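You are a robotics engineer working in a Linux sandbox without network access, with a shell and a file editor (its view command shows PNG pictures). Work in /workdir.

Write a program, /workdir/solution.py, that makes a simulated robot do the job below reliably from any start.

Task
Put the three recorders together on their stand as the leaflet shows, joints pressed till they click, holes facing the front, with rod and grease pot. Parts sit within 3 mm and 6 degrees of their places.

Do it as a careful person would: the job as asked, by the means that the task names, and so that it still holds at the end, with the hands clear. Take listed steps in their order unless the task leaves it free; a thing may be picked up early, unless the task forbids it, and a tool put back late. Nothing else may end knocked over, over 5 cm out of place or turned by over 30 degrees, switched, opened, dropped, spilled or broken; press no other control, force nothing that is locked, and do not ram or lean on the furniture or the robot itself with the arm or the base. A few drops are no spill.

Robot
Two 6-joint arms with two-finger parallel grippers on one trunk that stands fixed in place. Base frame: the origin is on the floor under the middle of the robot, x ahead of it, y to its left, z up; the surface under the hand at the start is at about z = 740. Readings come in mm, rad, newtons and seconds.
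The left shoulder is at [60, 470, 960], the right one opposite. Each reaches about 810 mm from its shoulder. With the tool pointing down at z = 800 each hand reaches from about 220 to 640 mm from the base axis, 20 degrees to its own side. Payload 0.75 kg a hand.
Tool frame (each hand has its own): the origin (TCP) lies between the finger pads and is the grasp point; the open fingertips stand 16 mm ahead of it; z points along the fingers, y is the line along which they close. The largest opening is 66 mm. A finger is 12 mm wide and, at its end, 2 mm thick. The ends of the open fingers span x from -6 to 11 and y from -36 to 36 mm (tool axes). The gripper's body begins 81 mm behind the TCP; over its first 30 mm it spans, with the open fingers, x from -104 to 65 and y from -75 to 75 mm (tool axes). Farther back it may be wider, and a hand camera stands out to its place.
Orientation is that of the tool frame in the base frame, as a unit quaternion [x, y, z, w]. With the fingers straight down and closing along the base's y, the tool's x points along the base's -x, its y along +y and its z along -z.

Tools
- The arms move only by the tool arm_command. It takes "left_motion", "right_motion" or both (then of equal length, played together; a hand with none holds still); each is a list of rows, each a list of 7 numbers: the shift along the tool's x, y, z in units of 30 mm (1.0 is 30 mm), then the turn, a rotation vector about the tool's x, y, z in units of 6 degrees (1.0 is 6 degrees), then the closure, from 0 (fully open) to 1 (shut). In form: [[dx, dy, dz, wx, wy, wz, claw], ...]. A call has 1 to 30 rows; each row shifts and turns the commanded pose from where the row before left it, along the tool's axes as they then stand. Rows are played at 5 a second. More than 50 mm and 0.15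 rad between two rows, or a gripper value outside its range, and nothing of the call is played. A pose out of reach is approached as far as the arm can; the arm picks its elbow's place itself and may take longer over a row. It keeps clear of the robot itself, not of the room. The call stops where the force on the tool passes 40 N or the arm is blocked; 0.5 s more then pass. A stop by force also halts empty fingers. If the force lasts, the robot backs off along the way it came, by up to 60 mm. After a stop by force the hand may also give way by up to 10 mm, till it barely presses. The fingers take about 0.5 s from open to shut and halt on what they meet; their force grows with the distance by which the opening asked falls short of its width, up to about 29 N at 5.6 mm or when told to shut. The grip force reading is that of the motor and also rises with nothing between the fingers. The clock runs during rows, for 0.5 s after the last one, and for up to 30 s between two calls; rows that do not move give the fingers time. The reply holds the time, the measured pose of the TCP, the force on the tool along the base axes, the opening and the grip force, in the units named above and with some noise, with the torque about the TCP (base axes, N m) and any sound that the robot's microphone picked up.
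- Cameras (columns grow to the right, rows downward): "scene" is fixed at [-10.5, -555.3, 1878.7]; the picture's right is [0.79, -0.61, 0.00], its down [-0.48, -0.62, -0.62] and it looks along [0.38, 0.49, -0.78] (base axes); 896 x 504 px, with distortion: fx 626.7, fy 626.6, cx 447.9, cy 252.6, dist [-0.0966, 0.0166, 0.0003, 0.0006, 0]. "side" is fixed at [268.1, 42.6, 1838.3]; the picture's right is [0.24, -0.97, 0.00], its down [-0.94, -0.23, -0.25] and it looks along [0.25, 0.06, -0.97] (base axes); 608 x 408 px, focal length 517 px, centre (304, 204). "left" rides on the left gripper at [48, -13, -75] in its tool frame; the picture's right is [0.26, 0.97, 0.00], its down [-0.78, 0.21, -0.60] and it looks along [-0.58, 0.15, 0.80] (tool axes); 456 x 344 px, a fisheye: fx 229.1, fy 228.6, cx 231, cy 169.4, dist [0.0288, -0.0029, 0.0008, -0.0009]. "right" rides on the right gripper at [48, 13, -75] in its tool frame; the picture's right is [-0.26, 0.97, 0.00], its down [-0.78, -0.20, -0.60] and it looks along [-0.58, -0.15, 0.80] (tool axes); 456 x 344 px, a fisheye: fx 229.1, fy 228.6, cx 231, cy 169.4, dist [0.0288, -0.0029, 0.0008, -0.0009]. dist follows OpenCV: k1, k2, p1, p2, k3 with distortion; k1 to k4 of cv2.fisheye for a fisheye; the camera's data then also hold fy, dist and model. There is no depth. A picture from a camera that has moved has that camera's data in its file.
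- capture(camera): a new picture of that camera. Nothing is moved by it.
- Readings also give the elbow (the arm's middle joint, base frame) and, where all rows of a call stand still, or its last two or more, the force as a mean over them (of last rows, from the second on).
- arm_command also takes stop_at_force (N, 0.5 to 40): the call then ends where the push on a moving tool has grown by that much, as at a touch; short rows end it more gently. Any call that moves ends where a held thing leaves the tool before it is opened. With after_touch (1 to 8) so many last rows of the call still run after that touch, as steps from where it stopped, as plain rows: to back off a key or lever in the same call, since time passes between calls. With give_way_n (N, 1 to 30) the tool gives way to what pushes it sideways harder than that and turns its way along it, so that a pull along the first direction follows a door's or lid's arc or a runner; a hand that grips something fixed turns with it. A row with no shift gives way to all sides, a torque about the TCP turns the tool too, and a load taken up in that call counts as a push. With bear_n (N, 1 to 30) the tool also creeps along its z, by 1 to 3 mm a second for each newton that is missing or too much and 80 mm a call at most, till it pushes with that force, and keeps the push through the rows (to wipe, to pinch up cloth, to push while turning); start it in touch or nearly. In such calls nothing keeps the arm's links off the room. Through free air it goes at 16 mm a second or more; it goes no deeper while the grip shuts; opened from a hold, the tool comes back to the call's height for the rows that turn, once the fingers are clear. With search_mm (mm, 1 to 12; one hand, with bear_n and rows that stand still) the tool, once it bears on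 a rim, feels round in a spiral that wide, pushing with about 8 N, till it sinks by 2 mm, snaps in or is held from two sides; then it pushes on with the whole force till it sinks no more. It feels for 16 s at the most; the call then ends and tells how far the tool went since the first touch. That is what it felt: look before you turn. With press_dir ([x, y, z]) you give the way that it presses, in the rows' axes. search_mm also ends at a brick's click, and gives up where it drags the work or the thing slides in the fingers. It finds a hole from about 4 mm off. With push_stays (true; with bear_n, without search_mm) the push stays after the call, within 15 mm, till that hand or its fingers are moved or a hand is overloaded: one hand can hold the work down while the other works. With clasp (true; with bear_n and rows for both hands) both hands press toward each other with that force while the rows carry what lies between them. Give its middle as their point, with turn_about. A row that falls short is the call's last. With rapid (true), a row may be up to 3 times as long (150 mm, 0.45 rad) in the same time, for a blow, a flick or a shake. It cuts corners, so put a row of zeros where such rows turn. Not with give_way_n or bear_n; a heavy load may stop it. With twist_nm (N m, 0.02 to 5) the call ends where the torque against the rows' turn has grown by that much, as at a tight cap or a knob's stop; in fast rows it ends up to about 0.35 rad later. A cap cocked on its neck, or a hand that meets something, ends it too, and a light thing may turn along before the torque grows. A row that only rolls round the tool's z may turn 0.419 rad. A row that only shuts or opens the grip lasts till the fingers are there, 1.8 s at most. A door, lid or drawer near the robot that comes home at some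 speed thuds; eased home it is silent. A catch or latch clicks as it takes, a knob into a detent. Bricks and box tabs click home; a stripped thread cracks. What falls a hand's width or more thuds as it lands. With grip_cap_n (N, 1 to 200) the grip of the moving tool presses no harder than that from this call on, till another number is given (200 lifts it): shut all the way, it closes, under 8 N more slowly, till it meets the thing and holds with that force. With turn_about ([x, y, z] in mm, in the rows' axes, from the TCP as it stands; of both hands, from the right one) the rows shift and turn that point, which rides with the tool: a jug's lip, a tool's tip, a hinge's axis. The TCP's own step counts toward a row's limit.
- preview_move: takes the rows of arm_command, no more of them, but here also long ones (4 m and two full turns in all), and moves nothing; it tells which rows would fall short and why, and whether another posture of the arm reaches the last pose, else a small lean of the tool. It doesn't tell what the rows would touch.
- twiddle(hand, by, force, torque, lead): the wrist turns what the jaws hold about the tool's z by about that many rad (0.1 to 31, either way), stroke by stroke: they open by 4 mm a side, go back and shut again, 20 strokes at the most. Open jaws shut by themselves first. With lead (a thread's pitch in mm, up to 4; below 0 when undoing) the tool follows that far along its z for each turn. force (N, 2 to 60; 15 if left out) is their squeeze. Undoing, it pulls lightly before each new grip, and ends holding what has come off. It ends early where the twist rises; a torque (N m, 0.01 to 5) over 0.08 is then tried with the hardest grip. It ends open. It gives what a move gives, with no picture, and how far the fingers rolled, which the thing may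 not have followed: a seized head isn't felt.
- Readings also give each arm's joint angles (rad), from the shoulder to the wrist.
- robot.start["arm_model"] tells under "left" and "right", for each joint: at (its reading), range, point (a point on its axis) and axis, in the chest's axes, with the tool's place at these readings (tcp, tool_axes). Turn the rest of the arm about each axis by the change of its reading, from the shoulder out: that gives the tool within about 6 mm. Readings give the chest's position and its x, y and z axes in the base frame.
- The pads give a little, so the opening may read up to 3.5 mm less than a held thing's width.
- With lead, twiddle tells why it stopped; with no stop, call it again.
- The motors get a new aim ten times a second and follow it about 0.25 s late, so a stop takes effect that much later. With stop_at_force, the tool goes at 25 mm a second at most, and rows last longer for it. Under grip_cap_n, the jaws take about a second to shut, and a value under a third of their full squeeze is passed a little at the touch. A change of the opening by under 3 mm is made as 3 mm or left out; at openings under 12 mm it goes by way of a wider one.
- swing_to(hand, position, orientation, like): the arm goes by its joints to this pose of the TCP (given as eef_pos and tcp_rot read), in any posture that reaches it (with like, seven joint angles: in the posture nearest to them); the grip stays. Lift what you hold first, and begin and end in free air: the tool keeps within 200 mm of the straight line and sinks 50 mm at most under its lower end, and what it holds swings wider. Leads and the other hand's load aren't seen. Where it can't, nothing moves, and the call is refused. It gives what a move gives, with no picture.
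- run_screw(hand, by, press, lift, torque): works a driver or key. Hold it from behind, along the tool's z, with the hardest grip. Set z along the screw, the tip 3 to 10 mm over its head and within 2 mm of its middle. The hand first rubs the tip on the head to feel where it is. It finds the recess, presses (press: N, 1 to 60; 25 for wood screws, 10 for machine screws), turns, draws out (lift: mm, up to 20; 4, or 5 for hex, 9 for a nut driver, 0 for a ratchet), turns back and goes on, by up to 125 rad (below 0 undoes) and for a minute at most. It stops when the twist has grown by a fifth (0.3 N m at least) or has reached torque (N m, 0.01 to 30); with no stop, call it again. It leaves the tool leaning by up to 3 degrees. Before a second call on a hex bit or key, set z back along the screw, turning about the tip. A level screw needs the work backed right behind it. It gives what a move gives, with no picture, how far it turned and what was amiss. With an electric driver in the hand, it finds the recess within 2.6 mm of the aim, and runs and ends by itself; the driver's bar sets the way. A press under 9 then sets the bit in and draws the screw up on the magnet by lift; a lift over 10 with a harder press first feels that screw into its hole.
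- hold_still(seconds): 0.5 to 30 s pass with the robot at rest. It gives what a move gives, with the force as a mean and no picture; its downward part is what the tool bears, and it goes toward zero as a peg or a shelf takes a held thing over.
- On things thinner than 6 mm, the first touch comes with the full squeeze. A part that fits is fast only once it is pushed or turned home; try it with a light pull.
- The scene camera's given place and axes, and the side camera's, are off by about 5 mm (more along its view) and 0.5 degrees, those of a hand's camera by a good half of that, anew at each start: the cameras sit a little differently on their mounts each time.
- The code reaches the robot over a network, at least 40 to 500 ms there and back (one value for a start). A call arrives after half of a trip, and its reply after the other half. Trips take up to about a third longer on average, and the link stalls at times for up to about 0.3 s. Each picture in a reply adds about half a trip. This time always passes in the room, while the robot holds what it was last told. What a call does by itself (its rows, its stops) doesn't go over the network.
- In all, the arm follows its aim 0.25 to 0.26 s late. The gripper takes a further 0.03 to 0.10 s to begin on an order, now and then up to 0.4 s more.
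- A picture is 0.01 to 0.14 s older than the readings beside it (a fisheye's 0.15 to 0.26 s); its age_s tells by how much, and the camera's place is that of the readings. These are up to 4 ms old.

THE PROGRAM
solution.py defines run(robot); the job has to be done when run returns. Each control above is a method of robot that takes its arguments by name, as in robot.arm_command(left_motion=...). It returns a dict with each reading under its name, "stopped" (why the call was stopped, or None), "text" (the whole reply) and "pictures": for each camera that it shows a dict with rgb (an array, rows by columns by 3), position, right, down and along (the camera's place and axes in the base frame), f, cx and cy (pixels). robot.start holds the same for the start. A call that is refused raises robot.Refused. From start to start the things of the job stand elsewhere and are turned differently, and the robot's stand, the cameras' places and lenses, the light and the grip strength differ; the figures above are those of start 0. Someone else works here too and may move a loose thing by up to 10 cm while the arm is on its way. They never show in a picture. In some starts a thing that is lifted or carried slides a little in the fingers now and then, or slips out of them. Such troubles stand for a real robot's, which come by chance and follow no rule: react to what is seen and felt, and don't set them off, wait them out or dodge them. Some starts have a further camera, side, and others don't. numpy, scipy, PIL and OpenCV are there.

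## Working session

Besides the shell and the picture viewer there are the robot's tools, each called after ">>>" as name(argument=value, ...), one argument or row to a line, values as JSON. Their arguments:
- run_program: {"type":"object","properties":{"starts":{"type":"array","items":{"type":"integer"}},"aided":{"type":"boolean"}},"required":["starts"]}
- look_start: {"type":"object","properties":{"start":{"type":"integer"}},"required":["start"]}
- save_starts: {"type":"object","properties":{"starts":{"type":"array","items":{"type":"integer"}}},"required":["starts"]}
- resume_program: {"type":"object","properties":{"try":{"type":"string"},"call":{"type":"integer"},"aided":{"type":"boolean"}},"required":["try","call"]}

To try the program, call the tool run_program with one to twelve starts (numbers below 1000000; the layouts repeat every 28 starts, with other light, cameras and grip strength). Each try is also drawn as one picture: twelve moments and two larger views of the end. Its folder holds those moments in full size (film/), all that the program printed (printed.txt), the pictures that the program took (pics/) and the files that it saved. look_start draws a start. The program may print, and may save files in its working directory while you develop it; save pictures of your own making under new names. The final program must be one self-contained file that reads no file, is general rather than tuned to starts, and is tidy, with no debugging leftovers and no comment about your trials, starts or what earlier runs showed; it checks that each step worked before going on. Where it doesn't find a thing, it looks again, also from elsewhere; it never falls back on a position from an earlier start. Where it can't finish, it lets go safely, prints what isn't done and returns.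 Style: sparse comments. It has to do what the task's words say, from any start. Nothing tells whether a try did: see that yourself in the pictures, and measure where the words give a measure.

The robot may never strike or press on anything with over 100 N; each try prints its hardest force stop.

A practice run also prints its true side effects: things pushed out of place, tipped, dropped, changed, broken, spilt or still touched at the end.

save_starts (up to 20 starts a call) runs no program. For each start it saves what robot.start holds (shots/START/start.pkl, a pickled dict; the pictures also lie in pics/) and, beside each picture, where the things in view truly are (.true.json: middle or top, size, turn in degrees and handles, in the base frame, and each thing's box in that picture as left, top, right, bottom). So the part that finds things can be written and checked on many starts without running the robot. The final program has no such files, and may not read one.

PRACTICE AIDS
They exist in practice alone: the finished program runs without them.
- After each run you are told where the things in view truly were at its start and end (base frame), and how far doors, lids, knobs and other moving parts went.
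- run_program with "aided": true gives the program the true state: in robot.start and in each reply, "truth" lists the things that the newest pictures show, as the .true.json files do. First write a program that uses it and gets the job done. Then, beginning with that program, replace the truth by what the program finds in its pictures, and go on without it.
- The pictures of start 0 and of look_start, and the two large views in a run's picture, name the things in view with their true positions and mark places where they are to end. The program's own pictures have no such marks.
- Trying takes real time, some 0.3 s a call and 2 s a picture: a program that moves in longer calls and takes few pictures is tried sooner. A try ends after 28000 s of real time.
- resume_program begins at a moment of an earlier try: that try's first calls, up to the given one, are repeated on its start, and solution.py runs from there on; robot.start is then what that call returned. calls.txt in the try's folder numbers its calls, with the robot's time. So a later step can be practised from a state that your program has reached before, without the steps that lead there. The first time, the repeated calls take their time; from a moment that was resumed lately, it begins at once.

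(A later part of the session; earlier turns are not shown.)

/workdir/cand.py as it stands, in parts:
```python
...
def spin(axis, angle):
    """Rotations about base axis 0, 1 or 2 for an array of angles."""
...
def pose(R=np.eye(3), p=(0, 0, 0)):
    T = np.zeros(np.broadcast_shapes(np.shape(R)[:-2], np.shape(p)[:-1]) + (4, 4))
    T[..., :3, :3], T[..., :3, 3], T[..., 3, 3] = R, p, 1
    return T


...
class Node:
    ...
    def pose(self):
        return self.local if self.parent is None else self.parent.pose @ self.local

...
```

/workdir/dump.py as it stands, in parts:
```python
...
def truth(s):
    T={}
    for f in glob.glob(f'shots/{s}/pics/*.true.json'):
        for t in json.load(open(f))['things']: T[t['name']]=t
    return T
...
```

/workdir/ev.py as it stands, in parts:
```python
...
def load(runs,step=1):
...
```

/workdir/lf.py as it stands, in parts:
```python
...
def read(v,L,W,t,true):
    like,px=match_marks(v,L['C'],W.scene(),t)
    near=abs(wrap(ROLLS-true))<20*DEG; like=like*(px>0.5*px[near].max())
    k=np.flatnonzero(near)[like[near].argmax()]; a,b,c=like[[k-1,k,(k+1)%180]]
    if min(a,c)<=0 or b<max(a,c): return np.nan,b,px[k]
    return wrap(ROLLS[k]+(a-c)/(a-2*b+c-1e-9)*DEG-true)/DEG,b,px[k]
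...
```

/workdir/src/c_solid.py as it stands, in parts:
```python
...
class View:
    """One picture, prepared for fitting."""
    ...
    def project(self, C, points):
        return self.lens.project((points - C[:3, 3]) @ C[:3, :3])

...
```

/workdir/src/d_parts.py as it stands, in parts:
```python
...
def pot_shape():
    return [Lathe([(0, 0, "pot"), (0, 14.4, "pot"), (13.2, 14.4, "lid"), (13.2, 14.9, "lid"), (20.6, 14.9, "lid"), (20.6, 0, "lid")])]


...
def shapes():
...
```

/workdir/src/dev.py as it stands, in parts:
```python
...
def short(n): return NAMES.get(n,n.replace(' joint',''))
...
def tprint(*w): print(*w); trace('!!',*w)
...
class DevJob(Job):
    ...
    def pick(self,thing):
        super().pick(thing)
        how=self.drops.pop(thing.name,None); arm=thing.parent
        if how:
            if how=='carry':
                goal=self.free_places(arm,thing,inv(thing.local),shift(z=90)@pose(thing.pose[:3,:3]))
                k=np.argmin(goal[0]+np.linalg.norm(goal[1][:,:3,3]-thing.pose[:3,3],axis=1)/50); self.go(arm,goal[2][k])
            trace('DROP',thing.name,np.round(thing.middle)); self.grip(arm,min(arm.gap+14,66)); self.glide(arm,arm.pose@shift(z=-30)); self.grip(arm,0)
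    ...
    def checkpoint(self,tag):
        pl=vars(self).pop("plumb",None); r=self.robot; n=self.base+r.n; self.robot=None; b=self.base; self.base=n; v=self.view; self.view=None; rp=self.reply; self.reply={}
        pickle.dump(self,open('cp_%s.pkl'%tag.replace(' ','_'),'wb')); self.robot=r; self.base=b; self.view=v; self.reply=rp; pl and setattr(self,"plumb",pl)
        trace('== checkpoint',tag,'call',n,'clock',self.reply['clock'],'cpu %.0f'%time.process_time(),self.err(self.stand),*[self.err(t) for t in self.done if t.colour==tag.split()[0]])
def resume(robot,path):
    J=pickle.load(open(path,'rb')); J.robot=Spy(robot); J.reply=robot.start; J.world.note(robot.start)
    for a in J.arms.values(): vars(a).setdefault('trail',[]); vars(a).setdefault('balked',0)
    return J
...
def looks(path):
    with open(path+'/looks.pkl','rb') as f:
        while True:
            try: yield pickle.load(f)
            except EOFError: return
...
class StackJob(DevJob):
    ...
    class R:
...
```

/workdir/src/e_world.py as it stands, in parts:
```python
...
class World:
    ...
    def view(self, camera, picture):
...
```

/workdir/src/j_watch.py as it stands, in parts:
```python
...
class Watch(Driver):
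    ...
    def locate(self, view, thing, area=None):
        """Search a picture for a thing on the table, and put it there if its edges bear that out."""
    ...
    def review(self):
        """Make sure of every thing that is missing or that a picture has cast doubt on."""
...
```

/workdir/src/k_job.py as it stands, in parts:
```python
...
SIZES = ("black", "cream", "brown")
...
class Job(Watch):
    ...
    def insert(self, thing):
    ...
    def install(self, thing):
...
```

```bash
cd /workdir && cat > /tmp/fl.py <<'EOF'
import sys; sys.path.insert(0,'/workdir/src')
from dev import *
ims=[]
for L in looks('runs/051_start161'):
    if L['n'] in (81,89,95,109,115,123,127,113):
        p=L['picture']; 
        J=globals().get('J') or pickle.load(open('runs/051_start161/cp_flipped.pkl','rb'))
        v=J.world.view(L['camera'],p); px=v.project(L['C'],np.array([[294,26,750.]]))[0].astype(int)
        im=np.pad(p['rgb'],((40,40),(40,40),(0,0)))[px[1]:px[1]+80,px[0]:px[0]+80]
        if im.shape[:2]==(80,80): ims.append(cv2.resize(im,None,fx=4,fy=4,interpolation=cv2.INTER_CUBIC))
while len(ims)%4: ims.append(0*ims[0])
cv2.imwrite('v/flip.png',np.vstack([np.hstack(ims[i:i+4]) for i in range(0,len(ims),4)])[...,::-1])
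EOF
python3 /tmp/fl.py; sed -n 120,265p src/e_world.py; sed -n 1,40p src/d_parts.py; grep -n "class Edges" -A75 src/c_solid.py src/e_world.py | cut -d- -f3- | head -120
```

```text
                self.mounts[name] = inv(self.arms[name].read) @ C
                self.put(camera, self.arms[name], self.mounts[name], spread(3, 0.4))
            else:
                self.put(camera, None, C, spread((5, 5, 9), 0.5))
        for rest, (_, cradled) in RESTS.items():
            for name, (x, y, *_) in cradled.items():
                lying = pose(spin(0, -np.pi / 2), (x, y - self.things[name].length / 2, CRADLE_Z))
                self.put(self.things[name], self.things[rest], lying, spread((0.3, 0.3, 0.7), (0.2, 0.2, 1)))

    def put(self, node, parent, local, doubt):
        """Forget where node was. doubt is a covariance or standard deviations in its own axes."""
        node.parent, node.local = parent, local
        self.P[node.at] = self.P[:, node.at] = 0
        self.loosen(node, doubt)

    def loosen(self, node, doubt):
        self.P[node.at, node.at] += np.diag(doubt ** 2) if doubt.ndim == 1 else doubt

    def hand_on(self, node, parent):
        """Give node another parent where it stands."""
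        F = np.eye(self.n)
        F[node.at] = adjoint(inv(node.pose)) @ (node.jacobian(self.n) - (parent.jacobian(self.n) if parent else 0))
        self.P = F @ self.P @ F.T
        node.parent, node.local = parent, inv(parent.pose) @ node.pose if parent else node.pose

    def reframe(self, thing, roll):
        """Turn a round thing's own axes; the thing stays as it is."""
        A = adjoint(turn(2, -roll))
        thing.local = thing.local @ turn(2, roll)
        self.P[thing.at] = A @ self.P[thing.at]
        self.P[:, thing.at] = self.P[:, thing.at] @ A.T

    def learn_roll(self, thing, camera, roll, noise):
        h = (adjoint(inv(thing.pose)) @ (thing.jacobian(self.n) - camera.jacobian(self.n)))[5]
        if roll ** 2 > 6 * (h @ self.P @ h + noise ** 2):
            self.loosen(thing, np.r_[np.zeros(5), roll])
        gain = self.P @ h / (h @ self.P @ h + noise ** 2)
        self.P -= np.outer(gain, h @ self.P)
        self.nudge(gain * roll)

    def doubt(self, node, other, T):
        """Covariance of the motion of node against other, about and along the pose T."""
        A = adjoint(inv(T)) @ (node.jacobian(self.n) - other.jacobian(self.n))
        return A @ self.P @ A.T

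    def note(self, reply):
        for arm in self.arms.values():
            before = arm.read
            arm.note(reply)
            step = np.abs(gap_between(before, arm.read) * (1, 1, 1, 150, 150, 150)).max()
            kept = np.exp(-step / 150)
            play = slice(arm.at.stop - 6, arm.at.stop)
            self.P[play] *= kept
            self.P[:, play] *= kept
            self.P[play, play] += np.diag((1 - kept ** 2) * PLAY ** 2)
            arm.play = arm.play * kept
            arm.refresh()

    def view(self, camera, picture):
        view = View(camera, picture)
        if camera in HANDS:
            arm = self.arms[camera]
            # A picture's pose is finer than the arm's own reading.
            arm.trim = inv(arm.read) @ view.read @ inv(self.mounts[camera])
            arm.refresh()
        return view

    def nudge(self, x):
        for node in self.nodes:
            if node.local is not None:
                node.nudge(x[node.at])

    def placed(self):
        return [thing for thing in self.things.values() if thing.known]

    def scene(self, camera=None, without=None):
        scene = [(thing.solids, thing.pose) for thing in self.placed() if not thing.within(without)]
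        scene.append((PLATFORM, np.eye(4)))
        for hand, arm in self.arms.items():
            scene += arm.scene()[:2 if hand == camera else None]
        return scene

    def leverage(self, view, C, camera, edges, things):
        """For each thing: its edges, how they move with it (or swell), and how it moves with the state."""
        pull = np.einsum("ni,nij->nj", edges.normals, edges.motion(view, C))
        for k in np.unique(edges.owner):
            i = np.flatnonzero(edges.owner == k)
            middle = things[k].middle
            J = np.c_[pull[i], np.cross(edges.points[i] - middle, pull[i]), edges.outward[i]]
            A = adjoint(pose(p=-middle)) @ (things[k].jacobian(self.n) - camera.jacobian(self.n))
            yield things[k], i, J, A

    def align(self, view, wanted):
        """Pull the state onto the edges in a picture, coarse to fine."""
        things, camera = self.placed(), self.cameras[view.camera]
        total, information, support, width = np.zeros(self.n), np.zeros((self.n, self.n)), {}, None
        while width != 1.0:
            C = camera.pose
            edges = Edges(view, C, self.scene(view.camera), [k for k, t in enumerate(things) if t in wanted], 4.0)
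            groups = [g for g in self.leverage(view, C, camera, edges, things) if len(g[1]) >= 5]
            if not groups:
                break
            gates = [np.sqrt(((J[:, :6] @ (A @ self.P @ A.T)) * J[:, :6]).sum(1)) for _, _, J, A in groups]
            widest = np.clip(1.3 * max(np.percentile(gate, 80) for gate in gates), 1.7, 22)
            width = widest if width is None else max(0.68 * width, 1.0)
            gates = [np.clip(1.3 * gate, 1.7, widest) * width / widest for gate in gates]
            shifts, likeness = edges.peaks(view, int(2.5 * width) + 2)
            x = np.zeros(self.n)
            for _ in range(3):
                information, pull = np.zeros((self.n, self.n)), np.zeros(self.n)
                for (thing, i, J, A), gate in zip(groups, gates):
                    gate = np.maximum(gate, 1.0)
                    near = likeness[i] * np.exp(-0.5 * ((shifts[i] - (J[:, :6] @ (A @ x))[:, None]) / gate[:, None]) ** 2)
                    mass = near.sum(1)
                    weighted = J.T * (mass / (mass + 0.1) / gate ** 2)
                    H = weighted @ J
                    damp = np.linalg.inv(np.eye(7) + H @ MISFIT)
                    information += A.T @ (damp @ H)[:6, :6] @ A
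                    pull += A.T @ (damp @ weighted @ ((near * shifts[i]).sum(1) / (mass + 1e-9)))[:6]
                    support[thing] = (len(i), (mass > 0.25).mean())
                x = np.linalg.solve(np.eye(self.n) + self.P @ information, self.P @ pull - total)
            self.nudge(x)
            total += x
        return total, information, support

    def rehearse(self, view, thing):
        """A thing's edge points in a picture and the share of them that is borne out, without learning from it."""
        states = [(node, dict(vars(node))) for node in self.nodes + [arm.chain for arm in self.arms.values()]]
        support = self.align(view, {thing})[2]
        for node, state in states:
            vars(node).update(state)
        return support.get(thing, (0, 0))

    def fit(self, view, wanted=None, enough=0.35):
        """Learn from a picture. Returns for each thing in view how many edge points it has and what share was seen."""
        wanted, report = set(wanted or self.placed()), {}
        while True:
            total, information, support = self.align(view, wanted)
            report.update(support)
            absent = {thing for thing, (_, share) in support.items() if share < enough}
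            if not absent:
                P = np.linalg.solve(np.eye(self.n) + self.P @ information, self.P)
                self.P = (P + P.T) / 2
                return report
            self.nudge(-total)
            wanted -= absent
from c_solid import *

# ---------------------------------------------------------------- the things of the job

# Each recorder is the brown one scaled: (across, along).
SCALES = {"brown": (1.0, 1.0), "cream": (0.76, 0.689), "black": (0.635, 0.521)}
TRIM = {"brown": "cream", "cream": "brown", "black": "cream"}
STAND_TOP = 24.0
PEGS = {"brown": (-88.5, 6.7, 86.0), "cream": (-16.0, 4.7, 66.0), "black": (46.3, 3.8, 55.0)}
RING, SOCKET = (98.5, -24.0), (102.5, 28.2)
LOW_TENON, TOP_TENON = 16.8, 20.8


def foot_shape(colour):
    k, n = SCALES[colour]
    top, trim = 104.5 * n, TRIM[colour]
    rows = [(0, 8 * k, trim), (0, 21 * k, trim), (8.7 * k, 21 * k, trim), (8.7 * k, 19.8 * k, colour)]
    profile = ((28, 13), (55, 11.8), (61, 13.2), (66.5, 12.3), (78, 16.9), (93, 17.8), (104.5, 15.4))
    rows += [(z * n, r * k, colour) for z, r in profile]
    return [Lathe(rows + [(top, 10.7 * k, "dark"), (top - LOW_TENON * k, 10.7 * k, "dark"), (top - LOW_TENON * k, 0, "dark")])]


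def middle_shape(colour):
    k, n = SCALES[colour]
    a, b = LOW_TENON * k, LOW_TENON * k + 190 * n
    top = b + TOP_TENON * k
    return [Lathe([(0, 0, "dark"), (0, 7 * k, "cork"), (0, 10.1 * k, "cork"), (a, 10.1 * k, colour), (a, 12.4 * k, colour),
                   (b, 14.6 * k, colour), (b, 11.9 * k, "cork"), (top, 11.9 * k, "cork"), (top, 8 * k, "dark"), (top, 0, "dark")])]


def head_shape(colour):
    k, n = SCALES[colour]

    def band(z, below, above):
        a, b, trim = z * n - 2 * k, z * n + 2 * k, TRIM[colour]
        return [(a, below * k, trim), (a, 16.6 * k, trim), (b, 16.6 * k, trim), (b, above * k, colour)]

    def wood(*profile):
        return [(z * n, r * k, colour) for z, r in profile]

src/c_solid.py:229:class Edges:
    """Points on the visible outlines of a scene, each with the paints expected across it."""

    def __init__(self, view, C, scene, wanted, spacing=5.0):
        eye = C[:3, 3]
        parts = [(np.zeros((0, 3)), np.zeros((0, 3)), np.zeros(0, int))]
        for k in wanted:
            solids, T = scene[k]
            for solid in solids:
                p, t = solid.outline((eye - T[:3, 3]) @ T[:3, :3], spacing / view.lens.f[0])
                parts.append((apply(T, p), t @ T[:3, :3].T, np.full(len(p), k)))
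        points, tangents, owner = (np.concatenate(c) for c in zip(*parts))
        pixels = view.project(C, points)
        keep = view.inside(pixels) & ((points - eye) @ C[:3, 2] > 10)
        points, tangents, owner, pixels = points[keep], tangents[keep], owner[keep], pixels[keep]
        along = unit(view.project(C, points + 0.1 * tangents) - pixels)
        normals = np.c_[-along[:, 1], along[:, 0]]
        ray = unit(points - eye)
        side = view.rays(C, pixels + normals) - ray
        rays = unit(ray[:, None] + np.r_[ACROSS, 0][:, None] * side[:, None]).reshape(-1, 3)
        depth, paint, met = (a.reshape(-1, len(ACROSS) + 1) for a in cast(scene, eye, rays))
        far = np.linalg.norm(points - eye, axis=1)
        keep = (met[:, 3:5] == owner[:, None]).any(1) & (depth[:, -1] > far - 0.7)
        depth, paint, met = depth[:, :-1], paint[:, :-1], met[:, :-1]
        contrast = np.linalg.norm(tones(PALETTE[paint[:, 3]]) - tones(PALETTE[paint[:, 4]]), axis=1)
        keep &= (contrast > 0.2) & (paint < PAINT["felt"]).all(1)
        keep &= ((met == owner[:, None]) | (depth > far[:, None] * 0.9 - 5)).all(1)
        self.points, self.pixels, self.normals = points[keep], pixels[keep], normals[keep]
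        self.owner, self.paint = owner[keep], paint[keep]
        self.outward = ((met[:, 3] == owner) * 1.0 - (met[:, 4] == owner))[keep]

    def peaks(self, view, reach):
        """Shifts of the edges found along the normals, and how like the expected edge each is."""
        along = self.normals[:, ::-1] * (1, -1)
        line = self.pixels[:, None] + np.arange(-reach - 5.5, reach + 6)[:, None] * self.normals[:, None]
        profile = sum(sample(view.rgb, line + k * along[:, None]) for k in (-1.2, 0, 1.2)) / 3
        beyond = sample(view.rgb, self.pixels[:, None] + 4.5 * np.sign(ACROSS)[:, None] * self.normals[:, None])
        unmodelled = (self.paint == PAINT["other"])[..., None]
        lit, backlit = (match_edge(profile, np.where(unmodelled, beyond, palette[self.paint])) for palette in PALETTES)
        fraction, likeness = np.where(backlit[1] > lit[1], backlit, lit)
        return np.arange(-reach, reach + 1) + fraction, likeness

    def motion(self, view, C):
        """Pixel motion of each point per unit of its own motion in the room (n x 2 x 3)."""
        return np.stack([(view.project(C, self.points + 0.05 * e) - self.pixels) / 0.05 for e in np.eye(3)], -1)
```

View /workdir/v/flip.png

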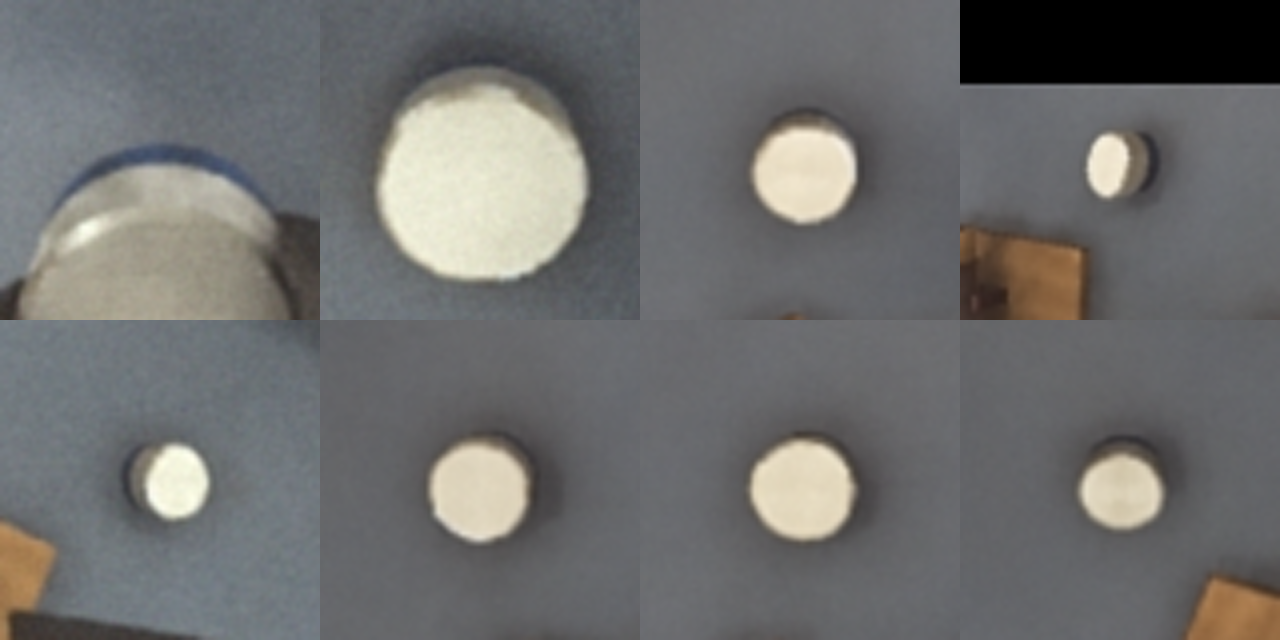

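```bash
cd /workdir && grep -n "PAINT\b\|PALETTE" src/c_solid.py | head; sed -n 1,22p src/c_solid.py; cat > /tmp/fl2.py <<'EOF'
import sys; sys.path.insert(0,'/workdir/src')
from dev import *
import j_watch,copy
j_watch.trace=lambda *a: print('      ',*a)
for L in looks('runs/051_start161'):
    if L['n'] in (95,109,113,115,123,127,129):
        J=pickle.load(open('runs/051_start161/cp_flipped.pkl','rb')); W=J.world; pot=J.things['pot']
        pot.solids=shapes()['pot']
        cam=W.cameras[L['camera']]; a=J.arms[L['camera']]
        v=View(L['camera'],L['picture'])
        log=None
        cam.local=inv(a.pose)@L['C']
        print(L['n'],J.locate(v,pot), pot.local is not None and np.round(pot.pose[:3,2:].T,1).tolist())
EOF
sed -i 's/return \[Lathe(\[(0, 0, "pot"), (0, 14.4, "pot")/return [Lathe([(0, 0, "cream"), (0, 14.4, "pot")/' src/d_parts.py; grep -n -A1 "def pot_shape" src/d_parts.py; time python3 /tmp/fl2.py
```

```text
16:PAINT = {name: i for i, name in enumerate(COLOURS)}
35:        self.paint = PAINT[colour]
75:        self.paint = np.array([PAINT[row[2]] for row in rows[:-1]])
143:    paint = np.where(on_table, PAINT["table"], PAINT["other"])
164:PALETTES = np.array([list(COLOURS.values()), list(BACKLIT.values())], np.float32)
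165:PALETTE = PALETTES[0]
253:        contrast = np.linalg.norm(tones(PALETTE[paint[:, 3]]) - tones(PALETTE[paint[:, 4]]), axis=1)
254:        keep &= (contrast > 0.2) & (paint < PAINT["felt"]).all(1)
266:        unmodelled = (self.paint == PAINT["other"])[..., None]
267:        lit, backlit = (match_edge(profile, np.where(unmodelled, beyond, palette[self.paint])) for palette in PALETTES)
from b_kin import *
from scipy.spatial import ConvexHull

# ---------------------------------------------------------------- solids

COLOURS = {
    "other": (120, 115, 105), "table": (105, 115, 135), "stand": (102, 64, 55), "oak": (168, 120, 72),
    "peg": (150, 103, 62), "brass": (150, 112, 50), "cork": (180, 128, 78), "cream": (205, 195, 160),
    "brown": (82, 58, 52), "black": (60, 56, 54), "red": (185, 72, 62),
    "lid": (65, 95, 150), "pot": (150, 140, 120), "dark": (42, 35, 33), "paper": (205, 192, 165),
    "felt": (76, 48, 48), "beak": (66, 60, 60), "robot": (66, 60, 60),
}
# Against the light, pale things are in shade and the stand's varnish shines.
BACKLIT = {**COLOURS, "stand": (150, 128, 125), "oak": (101, 72, 43), "peg": (98, 67, 40), "brass": (90, 67, 30), "cork": (117, 83, 51),
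           "cream": (133, 127, 104), "red": (130, 50, 43), "lid": (52, 76, 120), "pot": (105, 98, 84)}
PAINT = {name: i for i, name in enumerate(COLOURS)}
TABLE_Z = 740.0
TABLE = ((250, 920), (-520, 740))


def slabs(normals, offsets, o, d):
    """Distance along the rays to a convex solid, inf where they miss."""
66:def pot_shape():
67-    return [Lathe([(0, 0, "cream"), (0, 14.4, "pot"), (13.2, 14.4, "lid"), (13.2, 14.9, "lid"), (20.6, 14.9, "lid"), (20.6, 0, "lid")])]
       locate left pot 0.60 [294.83  24.6 ] 0 49 0.51 was -1.00 0
95 True [[0.0, -0.0, -1.0], [293.6, 27.1, 762.0]]
       locate left pot 0.58 [293.84  26.75] 0 24 0.67 was -1.00 0
       locate left pot 0.44 [304.57  54.63] 99 30 0.13 was -1.00 16
       locate left pot 0.44 [294.39  40.2 ] 177 29 0.31 was -1.00 16
109 True [[-0.0, -0.0, -1.0], [293.6, 25.8, 759.4]]
       locate right pot 0.48 [291.54  28.78] 0 33 0.58 was -1.00 0
       locate right pot 0.37 [292.86  18.94] 2 33 0.24 was -1.00 19
       locate right pot 0.37 [288.76   8.4 ] -46 36 0.19 was -1.00 19
113 True [[-0.0, 0.0, -1.0], [293.3, 26.1, 760.5]]
       locate left pot 0.56 [292.25  25.14] 0 49 0.61 was -1.00 0
115 True [[-0.0, -0.0, -1.0], [293.7, 26.6, 761.4]]
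       locate left pot 0.62 [294.59  24.64] 0 49 0.55 was -1.00 0
123 True [[0.0, -0.0, -1.0], [293.9, 27.0, 762.1]]
       locate left pot 0.55 [293.84  23.37] 0 37 0.57 was -1.00 0
       locate left pot 0.44 [300.53  40.46] 135 40 0.23 was -1.00 21
       locate left pot 0.42 [285.02  29.5 ] -127 38 0.21 was -1.00 21
127 True [[-0.0, -0.0, -1.0], [293.6, 26.1, 760.2]]
       locate right pot 0.44 [ 783.84 -497.78] 179 29 0.38 was -1.00 0
       locate right pot 0.44 [ 791.95 -500.88] -179 27 0.30 was -1.00 0
       locate right pot 0.43 [ 754.54 -501.14] 179 29 0.38 was -1.00 0
129 False False
real	0m54.867s
user	0m49.410s
sys	0m6.893s
```

```bash
cd /workdir && grep checkpoint runs/051_start161/dev.txt | cut -c1-80; sed -n '327,333p' runs/051_start161/calls.txt; cat >> src/dev.py <<'EOF'
def fliptest2(robot,path):
    J=resume(robot,path); pot=J.things['pot']; left,right=J.arms['left'],J.arms['right']; pot.solids=shapes()['pot']; G=J.grasps[pot]
    try:
        J.tried+=[(pot,right,h,t) for h,t in set(zip(G.height,G.tilt))]*60
        J.review(); tprint('pot',np.round(pot.pose,2),J.robot.truth.get('pot'))
        J.pick(pot); J.tried=[]
        J.install(pot); J.checkpoint('pot'); tprint(J.robot.truth.get('pot'),J.robot.truth.get('stand'))
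    except Exception: traceback.print_exc(file=sys.stdout)
EOF
cat > solution.py <<'EOF'
import sys; sys.path.insert(0,'/workdir/src')
from dev import *
def run(robot): fliptest2(robot,'/workdir/runs/051_start161/cp_flipped.pkl')
EOF
```

```text
    == checkpoint flipped call 91 clock 652.5 cpu 7 [stand [-3.7 -1.6 -0.1] tilt
327 643.2 s arm_command
328 644.7 s arm_command
329 644.9 s capture
330 649.0 s arm_command
331 652.5 s arm_command
332 652.7 s capture
333 664.2 s capture
```

>>> resume_program(
  try="051_start161",
  call=331,
  aided=true,
)

```text
start 161: the program ran to its end; ended at 831 s after 91 calls; force stops 0; side effects: none; picture: runs/052_start161/film.png
truly, at the start (base frame, mm): recorder stand middle [501.0, 156.0, 783.0], turned 30.0 degrees; brown foot joint middle [361.0, -323.0, 792.0], turned 110.0 degrees; cream foot joint middle [426.0, 578.0, 776.0], turned -106.0 degrees; black foot joint middle [598.0, -223.0, 767.0], turned -55.0 degrees; cleaning rod middle [426.0, -211.0, 772.0], turned -96.0 degrees; cork grease pot middle [505.0, 529.0, 750.0], turned -80.0 degrees; brown middle joint middle [438.0, -102.0, 772.0], turned -96.0 degrees; brown head joint middle [439.0, 458.0, 772.0], turned -94.0 degrees; cream middle joint middle [432.0, -157.0, 772.0], turned -96.0 degrees; cream head joint middle [429.0, 323.0, 772.0], turned -94.0 degrees; black middle joint middle [443.0, -48.0, 772.0], turned -96.0 degrees; black head joint middle [434.0, 388.0, 772.0], turned -94.0 degrees; long felted rest middle [438.0, -126.0, 756.0], turned -96.0 degrees; short felted rest middle [434.0, 390.0, 755.0], turned -94.0 degrees
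truly, at the end (base frame, mm): recorder stand middle [500.0, 156.0, 783.0], turned 31.0 degrees; brown foot joint middle [425.0, 111.0, 816.0], turned 30.0 degrees; cream foot joint middle [487.0, 148.0, 800.0], turned 31.0 degrees; black foot joint middle [540.0, 180.0, 791.0], turned 37.0 degrees; cleaning rod middle [426.0, -211.0, 772.0], turned -96.0 degrees; cork grease pot middle [596.0, 185.0, 774.0], turned 145.0 degrees; brown middle joint middle [438.0, -102.0, 772.0], turned -96.0 degrees; brown head joint middle [439.0, 458.0, 772.0], turned -94.0 degrees; cream middle joint middle [432.0, -157.0, 772.0], turned -96.0 degrees; cream head joint middle [429.0, 323.0, 772.0], turned -94.0 degrees; black middle joint middle [443.0, -48.0, 772.0], turned -96.0 degrees; black head joint middle [434.0, 388.0, 772.0], turned -94.0 degrees; recorder leaflet middle [778.0, 117.0, 873.0], turned -92.0 degrees; long felted rest middle [438.0, -126.0, 756.0], turned -96.0 degrees; short felted rest middle [434.0, 390.0, 755.0], turned -94.0 degrees
pot [[  1.     0.    -0.   293.14]
 [  0.    -1.    -0.    27.64]
 [ -0.     0.    -1.   760.27]
 [  0.     0.     0.     1.  ]] {'name': 'cork grease pot', 'centre': [298.0, 29.0, 750.0], 'size': [30.0, 30.0, 21.0], 'yaw': -118.0, 'tilt': 180, 'foot_top_z': [740.0, 761.0]}
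{'name': 'cork grease pot', 'centre': [596.0, 185.0, 774.0], 'size': [30.0, 30.0, 21.0], 'yaw': 145.0, 'tilt': 0, 'foot_top_z': [764.0, 785.0]} {'name': 'recorder stand', 'centre': [500.0, 156.0, 783.0], 'size': [250.0, 110.0, 86.0], 'yaw': 31.0, 'tilt': 0, 'foot_top_z': [740.0, 826.0]}
```

```bash
cd /workdir; cut -c1-200 runs/052_start161/dev.txt | grep -v "^ *END" | tail -60
```

```text
    #92 scene 
    hint scene pot [(np.float32(0.31), array([294.83,  24.1 ])), (np.float32(0.31), array([285.05,  25.69])), (np.float32(0.3), array([303.73,  27.67]))]
    #93 side black foot:22/0.1
    hint side pot [(np.float32(0.61), array([290.31,  25.35])), (np.float32(0.48), array([300.05,  37.73])), (np.float32(0.48), array([295.04,  34.93]))]
    #95 left 
    locate left pot 0.40 [295.47  26.22] 0 25 0.76 was -1.00 0
    locate left pot 0.32 [ 783.33 -436.5 ] -130 12 0.33 was -1.00 19
    locate left pot 0.30 [ 792.2  -475.72] -124 15 0.33 was -1.00 19
    !! pot [[  1.     0.    -0.   293.14]
 [  0.    -1.    -0.    27.64]
 [ -0.     0.    -1.   760.27]
 [  0.     0.     0.     1.  ]] {'name': 'cork grease pot', 'centre': [298.0, 29.0, 750.0], 'size': [30.0, 30.0, 21.0], 'yaw': -118.0, 'tilt': 180, 'foot_top_z': [740.0, 761.0]}
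    #97 left 
    ways l inf l 40.1 r inf r 100.6 l inf r 67.3
    #100 left 
    recheck pot 0.49
    #102 left pot:90/0.0
    took pot left h 3 tilt -90 gap 28.6 of 28.8
    #111 left pot:65/0.5 [pot [-0.4  0.2  0.6] tilt 178.9/180 yaw -146.3/-118.0]
    relay pot direct inf over inf
    regrasp pot direct inf over inf
    #115 left pot:76/0.4 [pot [ 0.6 -0.9  0.1] tilt 96.6/96 yaw -15.4/2.0]
    #118 right  [pot [ 0.3 -0.8 -0.3] tilt 96.8/96 yaw -15.6/2.0]
    #120 right  [pot [ 0.3 -0.7 -0.7] tilt 96.8/96 yaw -15.6/2.0]
    took pot right h 18 tilt 90 gap 28.6 of 29.8
    #130 left pot:10/0.6 [pot [ 0.2 -0.4 -0.2] tilt 97.1/96 yaw -15.7/1.0]
    #131 right pot:12/0.8 [pot [ 0.1 -0.7  0.2] tilt 96.8/96 yaw -15.5/1.0]
    relay pot direct inf over 6.5
    #137 right pot:53/0.8 [pot [-0.6 -0.2  0.9] tilt 0.6/2 yaw -93.5/24.0]
    #145 right 
    #148 left 
    ways l 2.5 l 40.1 r inf r 40.5
    #151 left 
    recheck long rest -0.0
    #154 left long rest:41/0.0
    took pot left h 18 tilt 68 gap 28.8 of 29.8
    #161 left pot:37/1.0 [pot [-0.5 -0.3  0.6] tilt 0.8/0 yaw -93.4/24.0]
    #164 left pot:36/0.9 [pot [-0.  -0.3  1.9] tilt 1.2/2 yaw 25.6/145.0]
    doubt [0.43 0.78] roll 6.2
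    #166 right pot:26/0.7 [pot [ 0.3  0.2 -0.2] tilt 1.1/2 yaw 25.5/145.0]
    doubt [0.42 0.7 ] roll 6.2
    #169 right pot:24/0.5 [pot [-0.2  0.5 -1.2] tilt 0.6/3 yaw 25.7/145.0]
    doubt [0.42 0.61] roll 6.2
    #171 right pot:29/0.4 [pot [-0.4  0.5 -0.8] tilt 0.9/3 yaw 25.7/145.0]
    doubt [0.42 0.58] roll 6.2
    #173 right pot:29/0.7 [pot [-0.3  0.1 -1. ] tilt 1.1/3 yaw 25.9/145.0]
    doubt [0.39 0.53] roll 6.2
    creep -1.3 -0.9 8.6 [-3.6, 2.6, 0.0]
    creep 0.1 0.1 4.3 [1.4, -2.0, -0.3]
    entered 0.9 of 6.0 [0.28 0.33] [-4.5, 1.5, 0.1]
    lowered 0.5 [-3.7, 1.4, 0.4]
    #182 left 
    == checkpoint pot call 182 clock 830.3 cpu 43 [stand [-3.4 -1.6 -0.1] tilt 0.1/0 yaw 30.7/31.0] [pot [0.7 0.3 0.2] tilt 0.1/0 yaw 25.8/145.0]
    !! {'name': 'cork grease pot', 'centre': [596.0, 185.0, 774.0], 'size': [30.0, 30.0, 21.0], 'yaw': 145.0, 'tilt': 0, 'foot_top_z': [764.0, 785.0]} {'name': 'recorder stand', 'centre': [500.0, 156.
```

```bash
cd /workdir && cat build.py; cat > /tmp/meas.py <<'EOF'
import sys,re; sys.path.insert(0,'/workdir/src')
from dev import *
txt=open(sys.argv[1]).read()
for m in re.finditer(r'start (\d+):.*?truly, at the end \(base frame, mm\): ([^\n]*)',txt,re.S):
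    T={short(n.strip()):(np.array(eval(c)),float(y)) for n,c,y in re.findall(r'([a-z ]+) middle (\[[^\]]*\]), turned (-?[\d.]+)',m.group(2))}
    s,y=T['stand']; R=spin(2,-y*DEG); o=lambda n:(R@(T[n][0]-s))[:2]
    out=['%s rod %.1f pot %.1f'%(m.group(1),np.linalg.norm(o('rod')-SOCKET),np.linalg.norm(o('pot')-RING))]
    for c in SIZES:
        out.append(c+' '+' '.join('%.1f/%+.0f/%.0f'%(np.linalg.norm(o(c+' '+k)-(PEGS[c][0],0)),(T[c+' '+k][1]-y+180)%360-180,T[c+' '+k][0][2]) if c+' '+k in T else '-' for k in('foot','middle','head')))
    print(' | '.join(out))
EOF
ls o1.txt o2.txt; grep -n "fruitless" src/*.py
```

```text
"""Concatenate src/ into one file without the development hooks."""
import glob,re,ast,sys
HEAD='''"""Assembles three recorders on their stand, with the cleaning rod and the grease pot.

The arms' readings are some millimetres and degrees off, so a filter fits models of all things to the edges in
each picture, and estimates the errors of arms and cameras along with the places of the things. The hand that
holds a part brings it over its seat while the other hand's camera watches; joints are pressed until they click,
and each recorder is turned on its peg until its holes face the front.
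"""
import cv2
import numpy as np
from scipy.spatial import ConvexHull
from scipy.spatial.transform import Rotation
'''
lines=[]
for f in sorted(glob.glob('/workdir/src/[a-k]_*.py')):
    s=open(f).read()
    s=re.sub(r'def trace\(.*?\n\n\n','',s,flags=re.S)
    body=[l for l in s.split('\n') if not re.match(r'(from \S+ import|import) ',l)]
    lines+=['','']+'\n'.join(body).strip('\n').split('\n')
lines=[l for l in lines if not re.match(r'\s*(trace\(|self\.focus\b|self\.checkpoint\()',l)]
def ind(l): return len(l)-len(l.lstrip())
while True:
    k=next((k for k,l in enumerate(lines[:-1]) if re.match(r'\s*(if|else|elif)\b.*:$',l) and (not lines[k+1].strip() or ind(lines[k+1])<=ind(l))),None)
    if k is None: break
    del lines[k]
text=HEAD+'\n'.join(lines[1:])+'\n'
tree=ast.parse(text)
assert not re.search(r'(?<!np\.)trace\(|focus|checkpoint|open\(|truth',text)
# unused names
for fn in ast.walk(tree):
    if isinstance(fn,ast.FunctionDef):
        st={n.id for n in ast.walk(fn) if isinstance(n,ast.Name) and isinstance(n.ctx,ast.Store)}|{a.arg for a in fn.args.args}
        ld={n.id for n in ast.walk(fn) if isinstance(n,ast.Name) and isinstance(n.ctx,ast.Load)}
        if st-ld-{'_','self'}: print('unused in',fn.name,st-ld-{'_','self'})
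used={n.id for n in ast.walk(tree) if isinstance(n,ast.Name) and isinstance(n.ctx,ast.Load)}|{n.attr for n in ast.walk(tree) if isinstance(n,ast.Attribute) and isinstance(n.ctx,ast.Load)}
for n in ast.walk(tree):
    if isinstance(n,(ast.FunctionDef,ast.ClassDef)) and n.name not in used and n.name not in('run','__init__'): print('unused def',n.name)
    if isinstance(n,ast.Attribute) and isinstance(n.ctx,ast.Store) and n.attr not in used: print('unused attr',n.attr)
for n in tree.body:
    if isinstance(n,ast.Assign):
        for t in ast.walk(n.targets[0]):
            if isinstance(t,ast.Name) and t.id not in used: print('unused const',t.id)
out=sys.argv[1] if len(sys.argv)>1 else '/workdir/solution.py'
open(out,'w').write(text); print(out,len(text.split('\n')),'lines, widest',max(map(len,text.split('\n'))))
o1.txt
o2.txt
src/j_watch.py:28:        self.view, self.fruitless = None, 0
src/j_watch.py:322:            self.fruitless += 1
src/j_watch.py:323:            raise (Trouble if self.fruitless < 3 else RuntimeError)("not found: " + ", ".join(lost))
```

```bash
cd /workdir && python3 build.py && python3 -c "import ast;ast.parse(open('solution.py').read())" && mkdir -p old/final5 && cp solution.py old/final5/ && cp -r src old/final5/ && diff old/final4/solution.py solution.py; md5sum solution.py; ls -d runs/*start18[0-9] runs/*start190 2>/dev/null
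```

```text
/workdir/solution.py 2587 lines, widest 152
570c570
<     return [Lathe([(0, 0, "pot"), (0, 14.4, "pot"), (13.2, 14.4, "lid"), (13.2, 14.9, "lid"), (20.6, 14.9, "lid"), (20.6, 0, "lid")])]
---
>     return [Lathe([(0, 0, "cream"), (0, 14.4, "pot"), (13.2, 14.4, "lid"), (13.2, 14.9, "lid"), (20.6, 14.9, "lid"), (20.6, 0, "lid")])]
1480a1481,1482
>         if kind == "pot" and thing.pose[2, 2] < 0.7:
>             holds += [(L - height, -t, back, cost) for height, t, back, cost in holds]
1483c1485
<             holds += [(height, 0, back, cost + back / 4) for height, t, _, cost in holds if t == 30 for back in (7, 11.5)]
---
>             holds += [(height, 0, back, cost + back / 4) for height, t, _, cost in holds if t == (-30 if kind == "pot" else 30) for back in (7, 11.5)]
1657c1659
<         self.view = None
---
>         self.view, self.fruitless = None, 0
1695a1698,1699
>             if arm.load is None and arm.closure:
>                 self.grip(arm, OPENING)
1706a1711
>             ways += [(shift(z=thing.length) @ turn(0, np.pi), *ways[0][1:])] * thing.stands
1935c1940,1941
<             raise Trouble("not found: " + ", ".join(lost))
---
>             self.fruitless += 1
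>             raise (Trouble if self.fruitless < 3 else RuntimeError)("not found: " + ", ".join(lost))
2169a2176,2178
>         if q is None and thing.stands:
>             grasps = self.grasps[thing]
>             _, _, k, q = self.exchange(thing, giver, inv(thing.local)[None], np.zeros(1), np.where(grasps.tilt > 40, grasps.cost, np.inf))
2491c2500
<     def plumb(self):
---
>     def plumb(self, within):
2498c2507
<                 if self.leaning < min(2.1 + 0.05 * k, 2.7) or doubt > 1 or k == NUDGES:
---
>                 if self.leaning < min(within + 0.05 * k, 2.7) or doubt > 1 or k == NUDGES:
2529a2539,2540
>                 elif thing.kind == "rod":
>                     self.plumb(2.2)
2535c2546
<         self.plumb()
---
>         self.plumb(2.7)
76f8ec09574b775930ca994942fcd58f  solution.py
runs/048_start186
```

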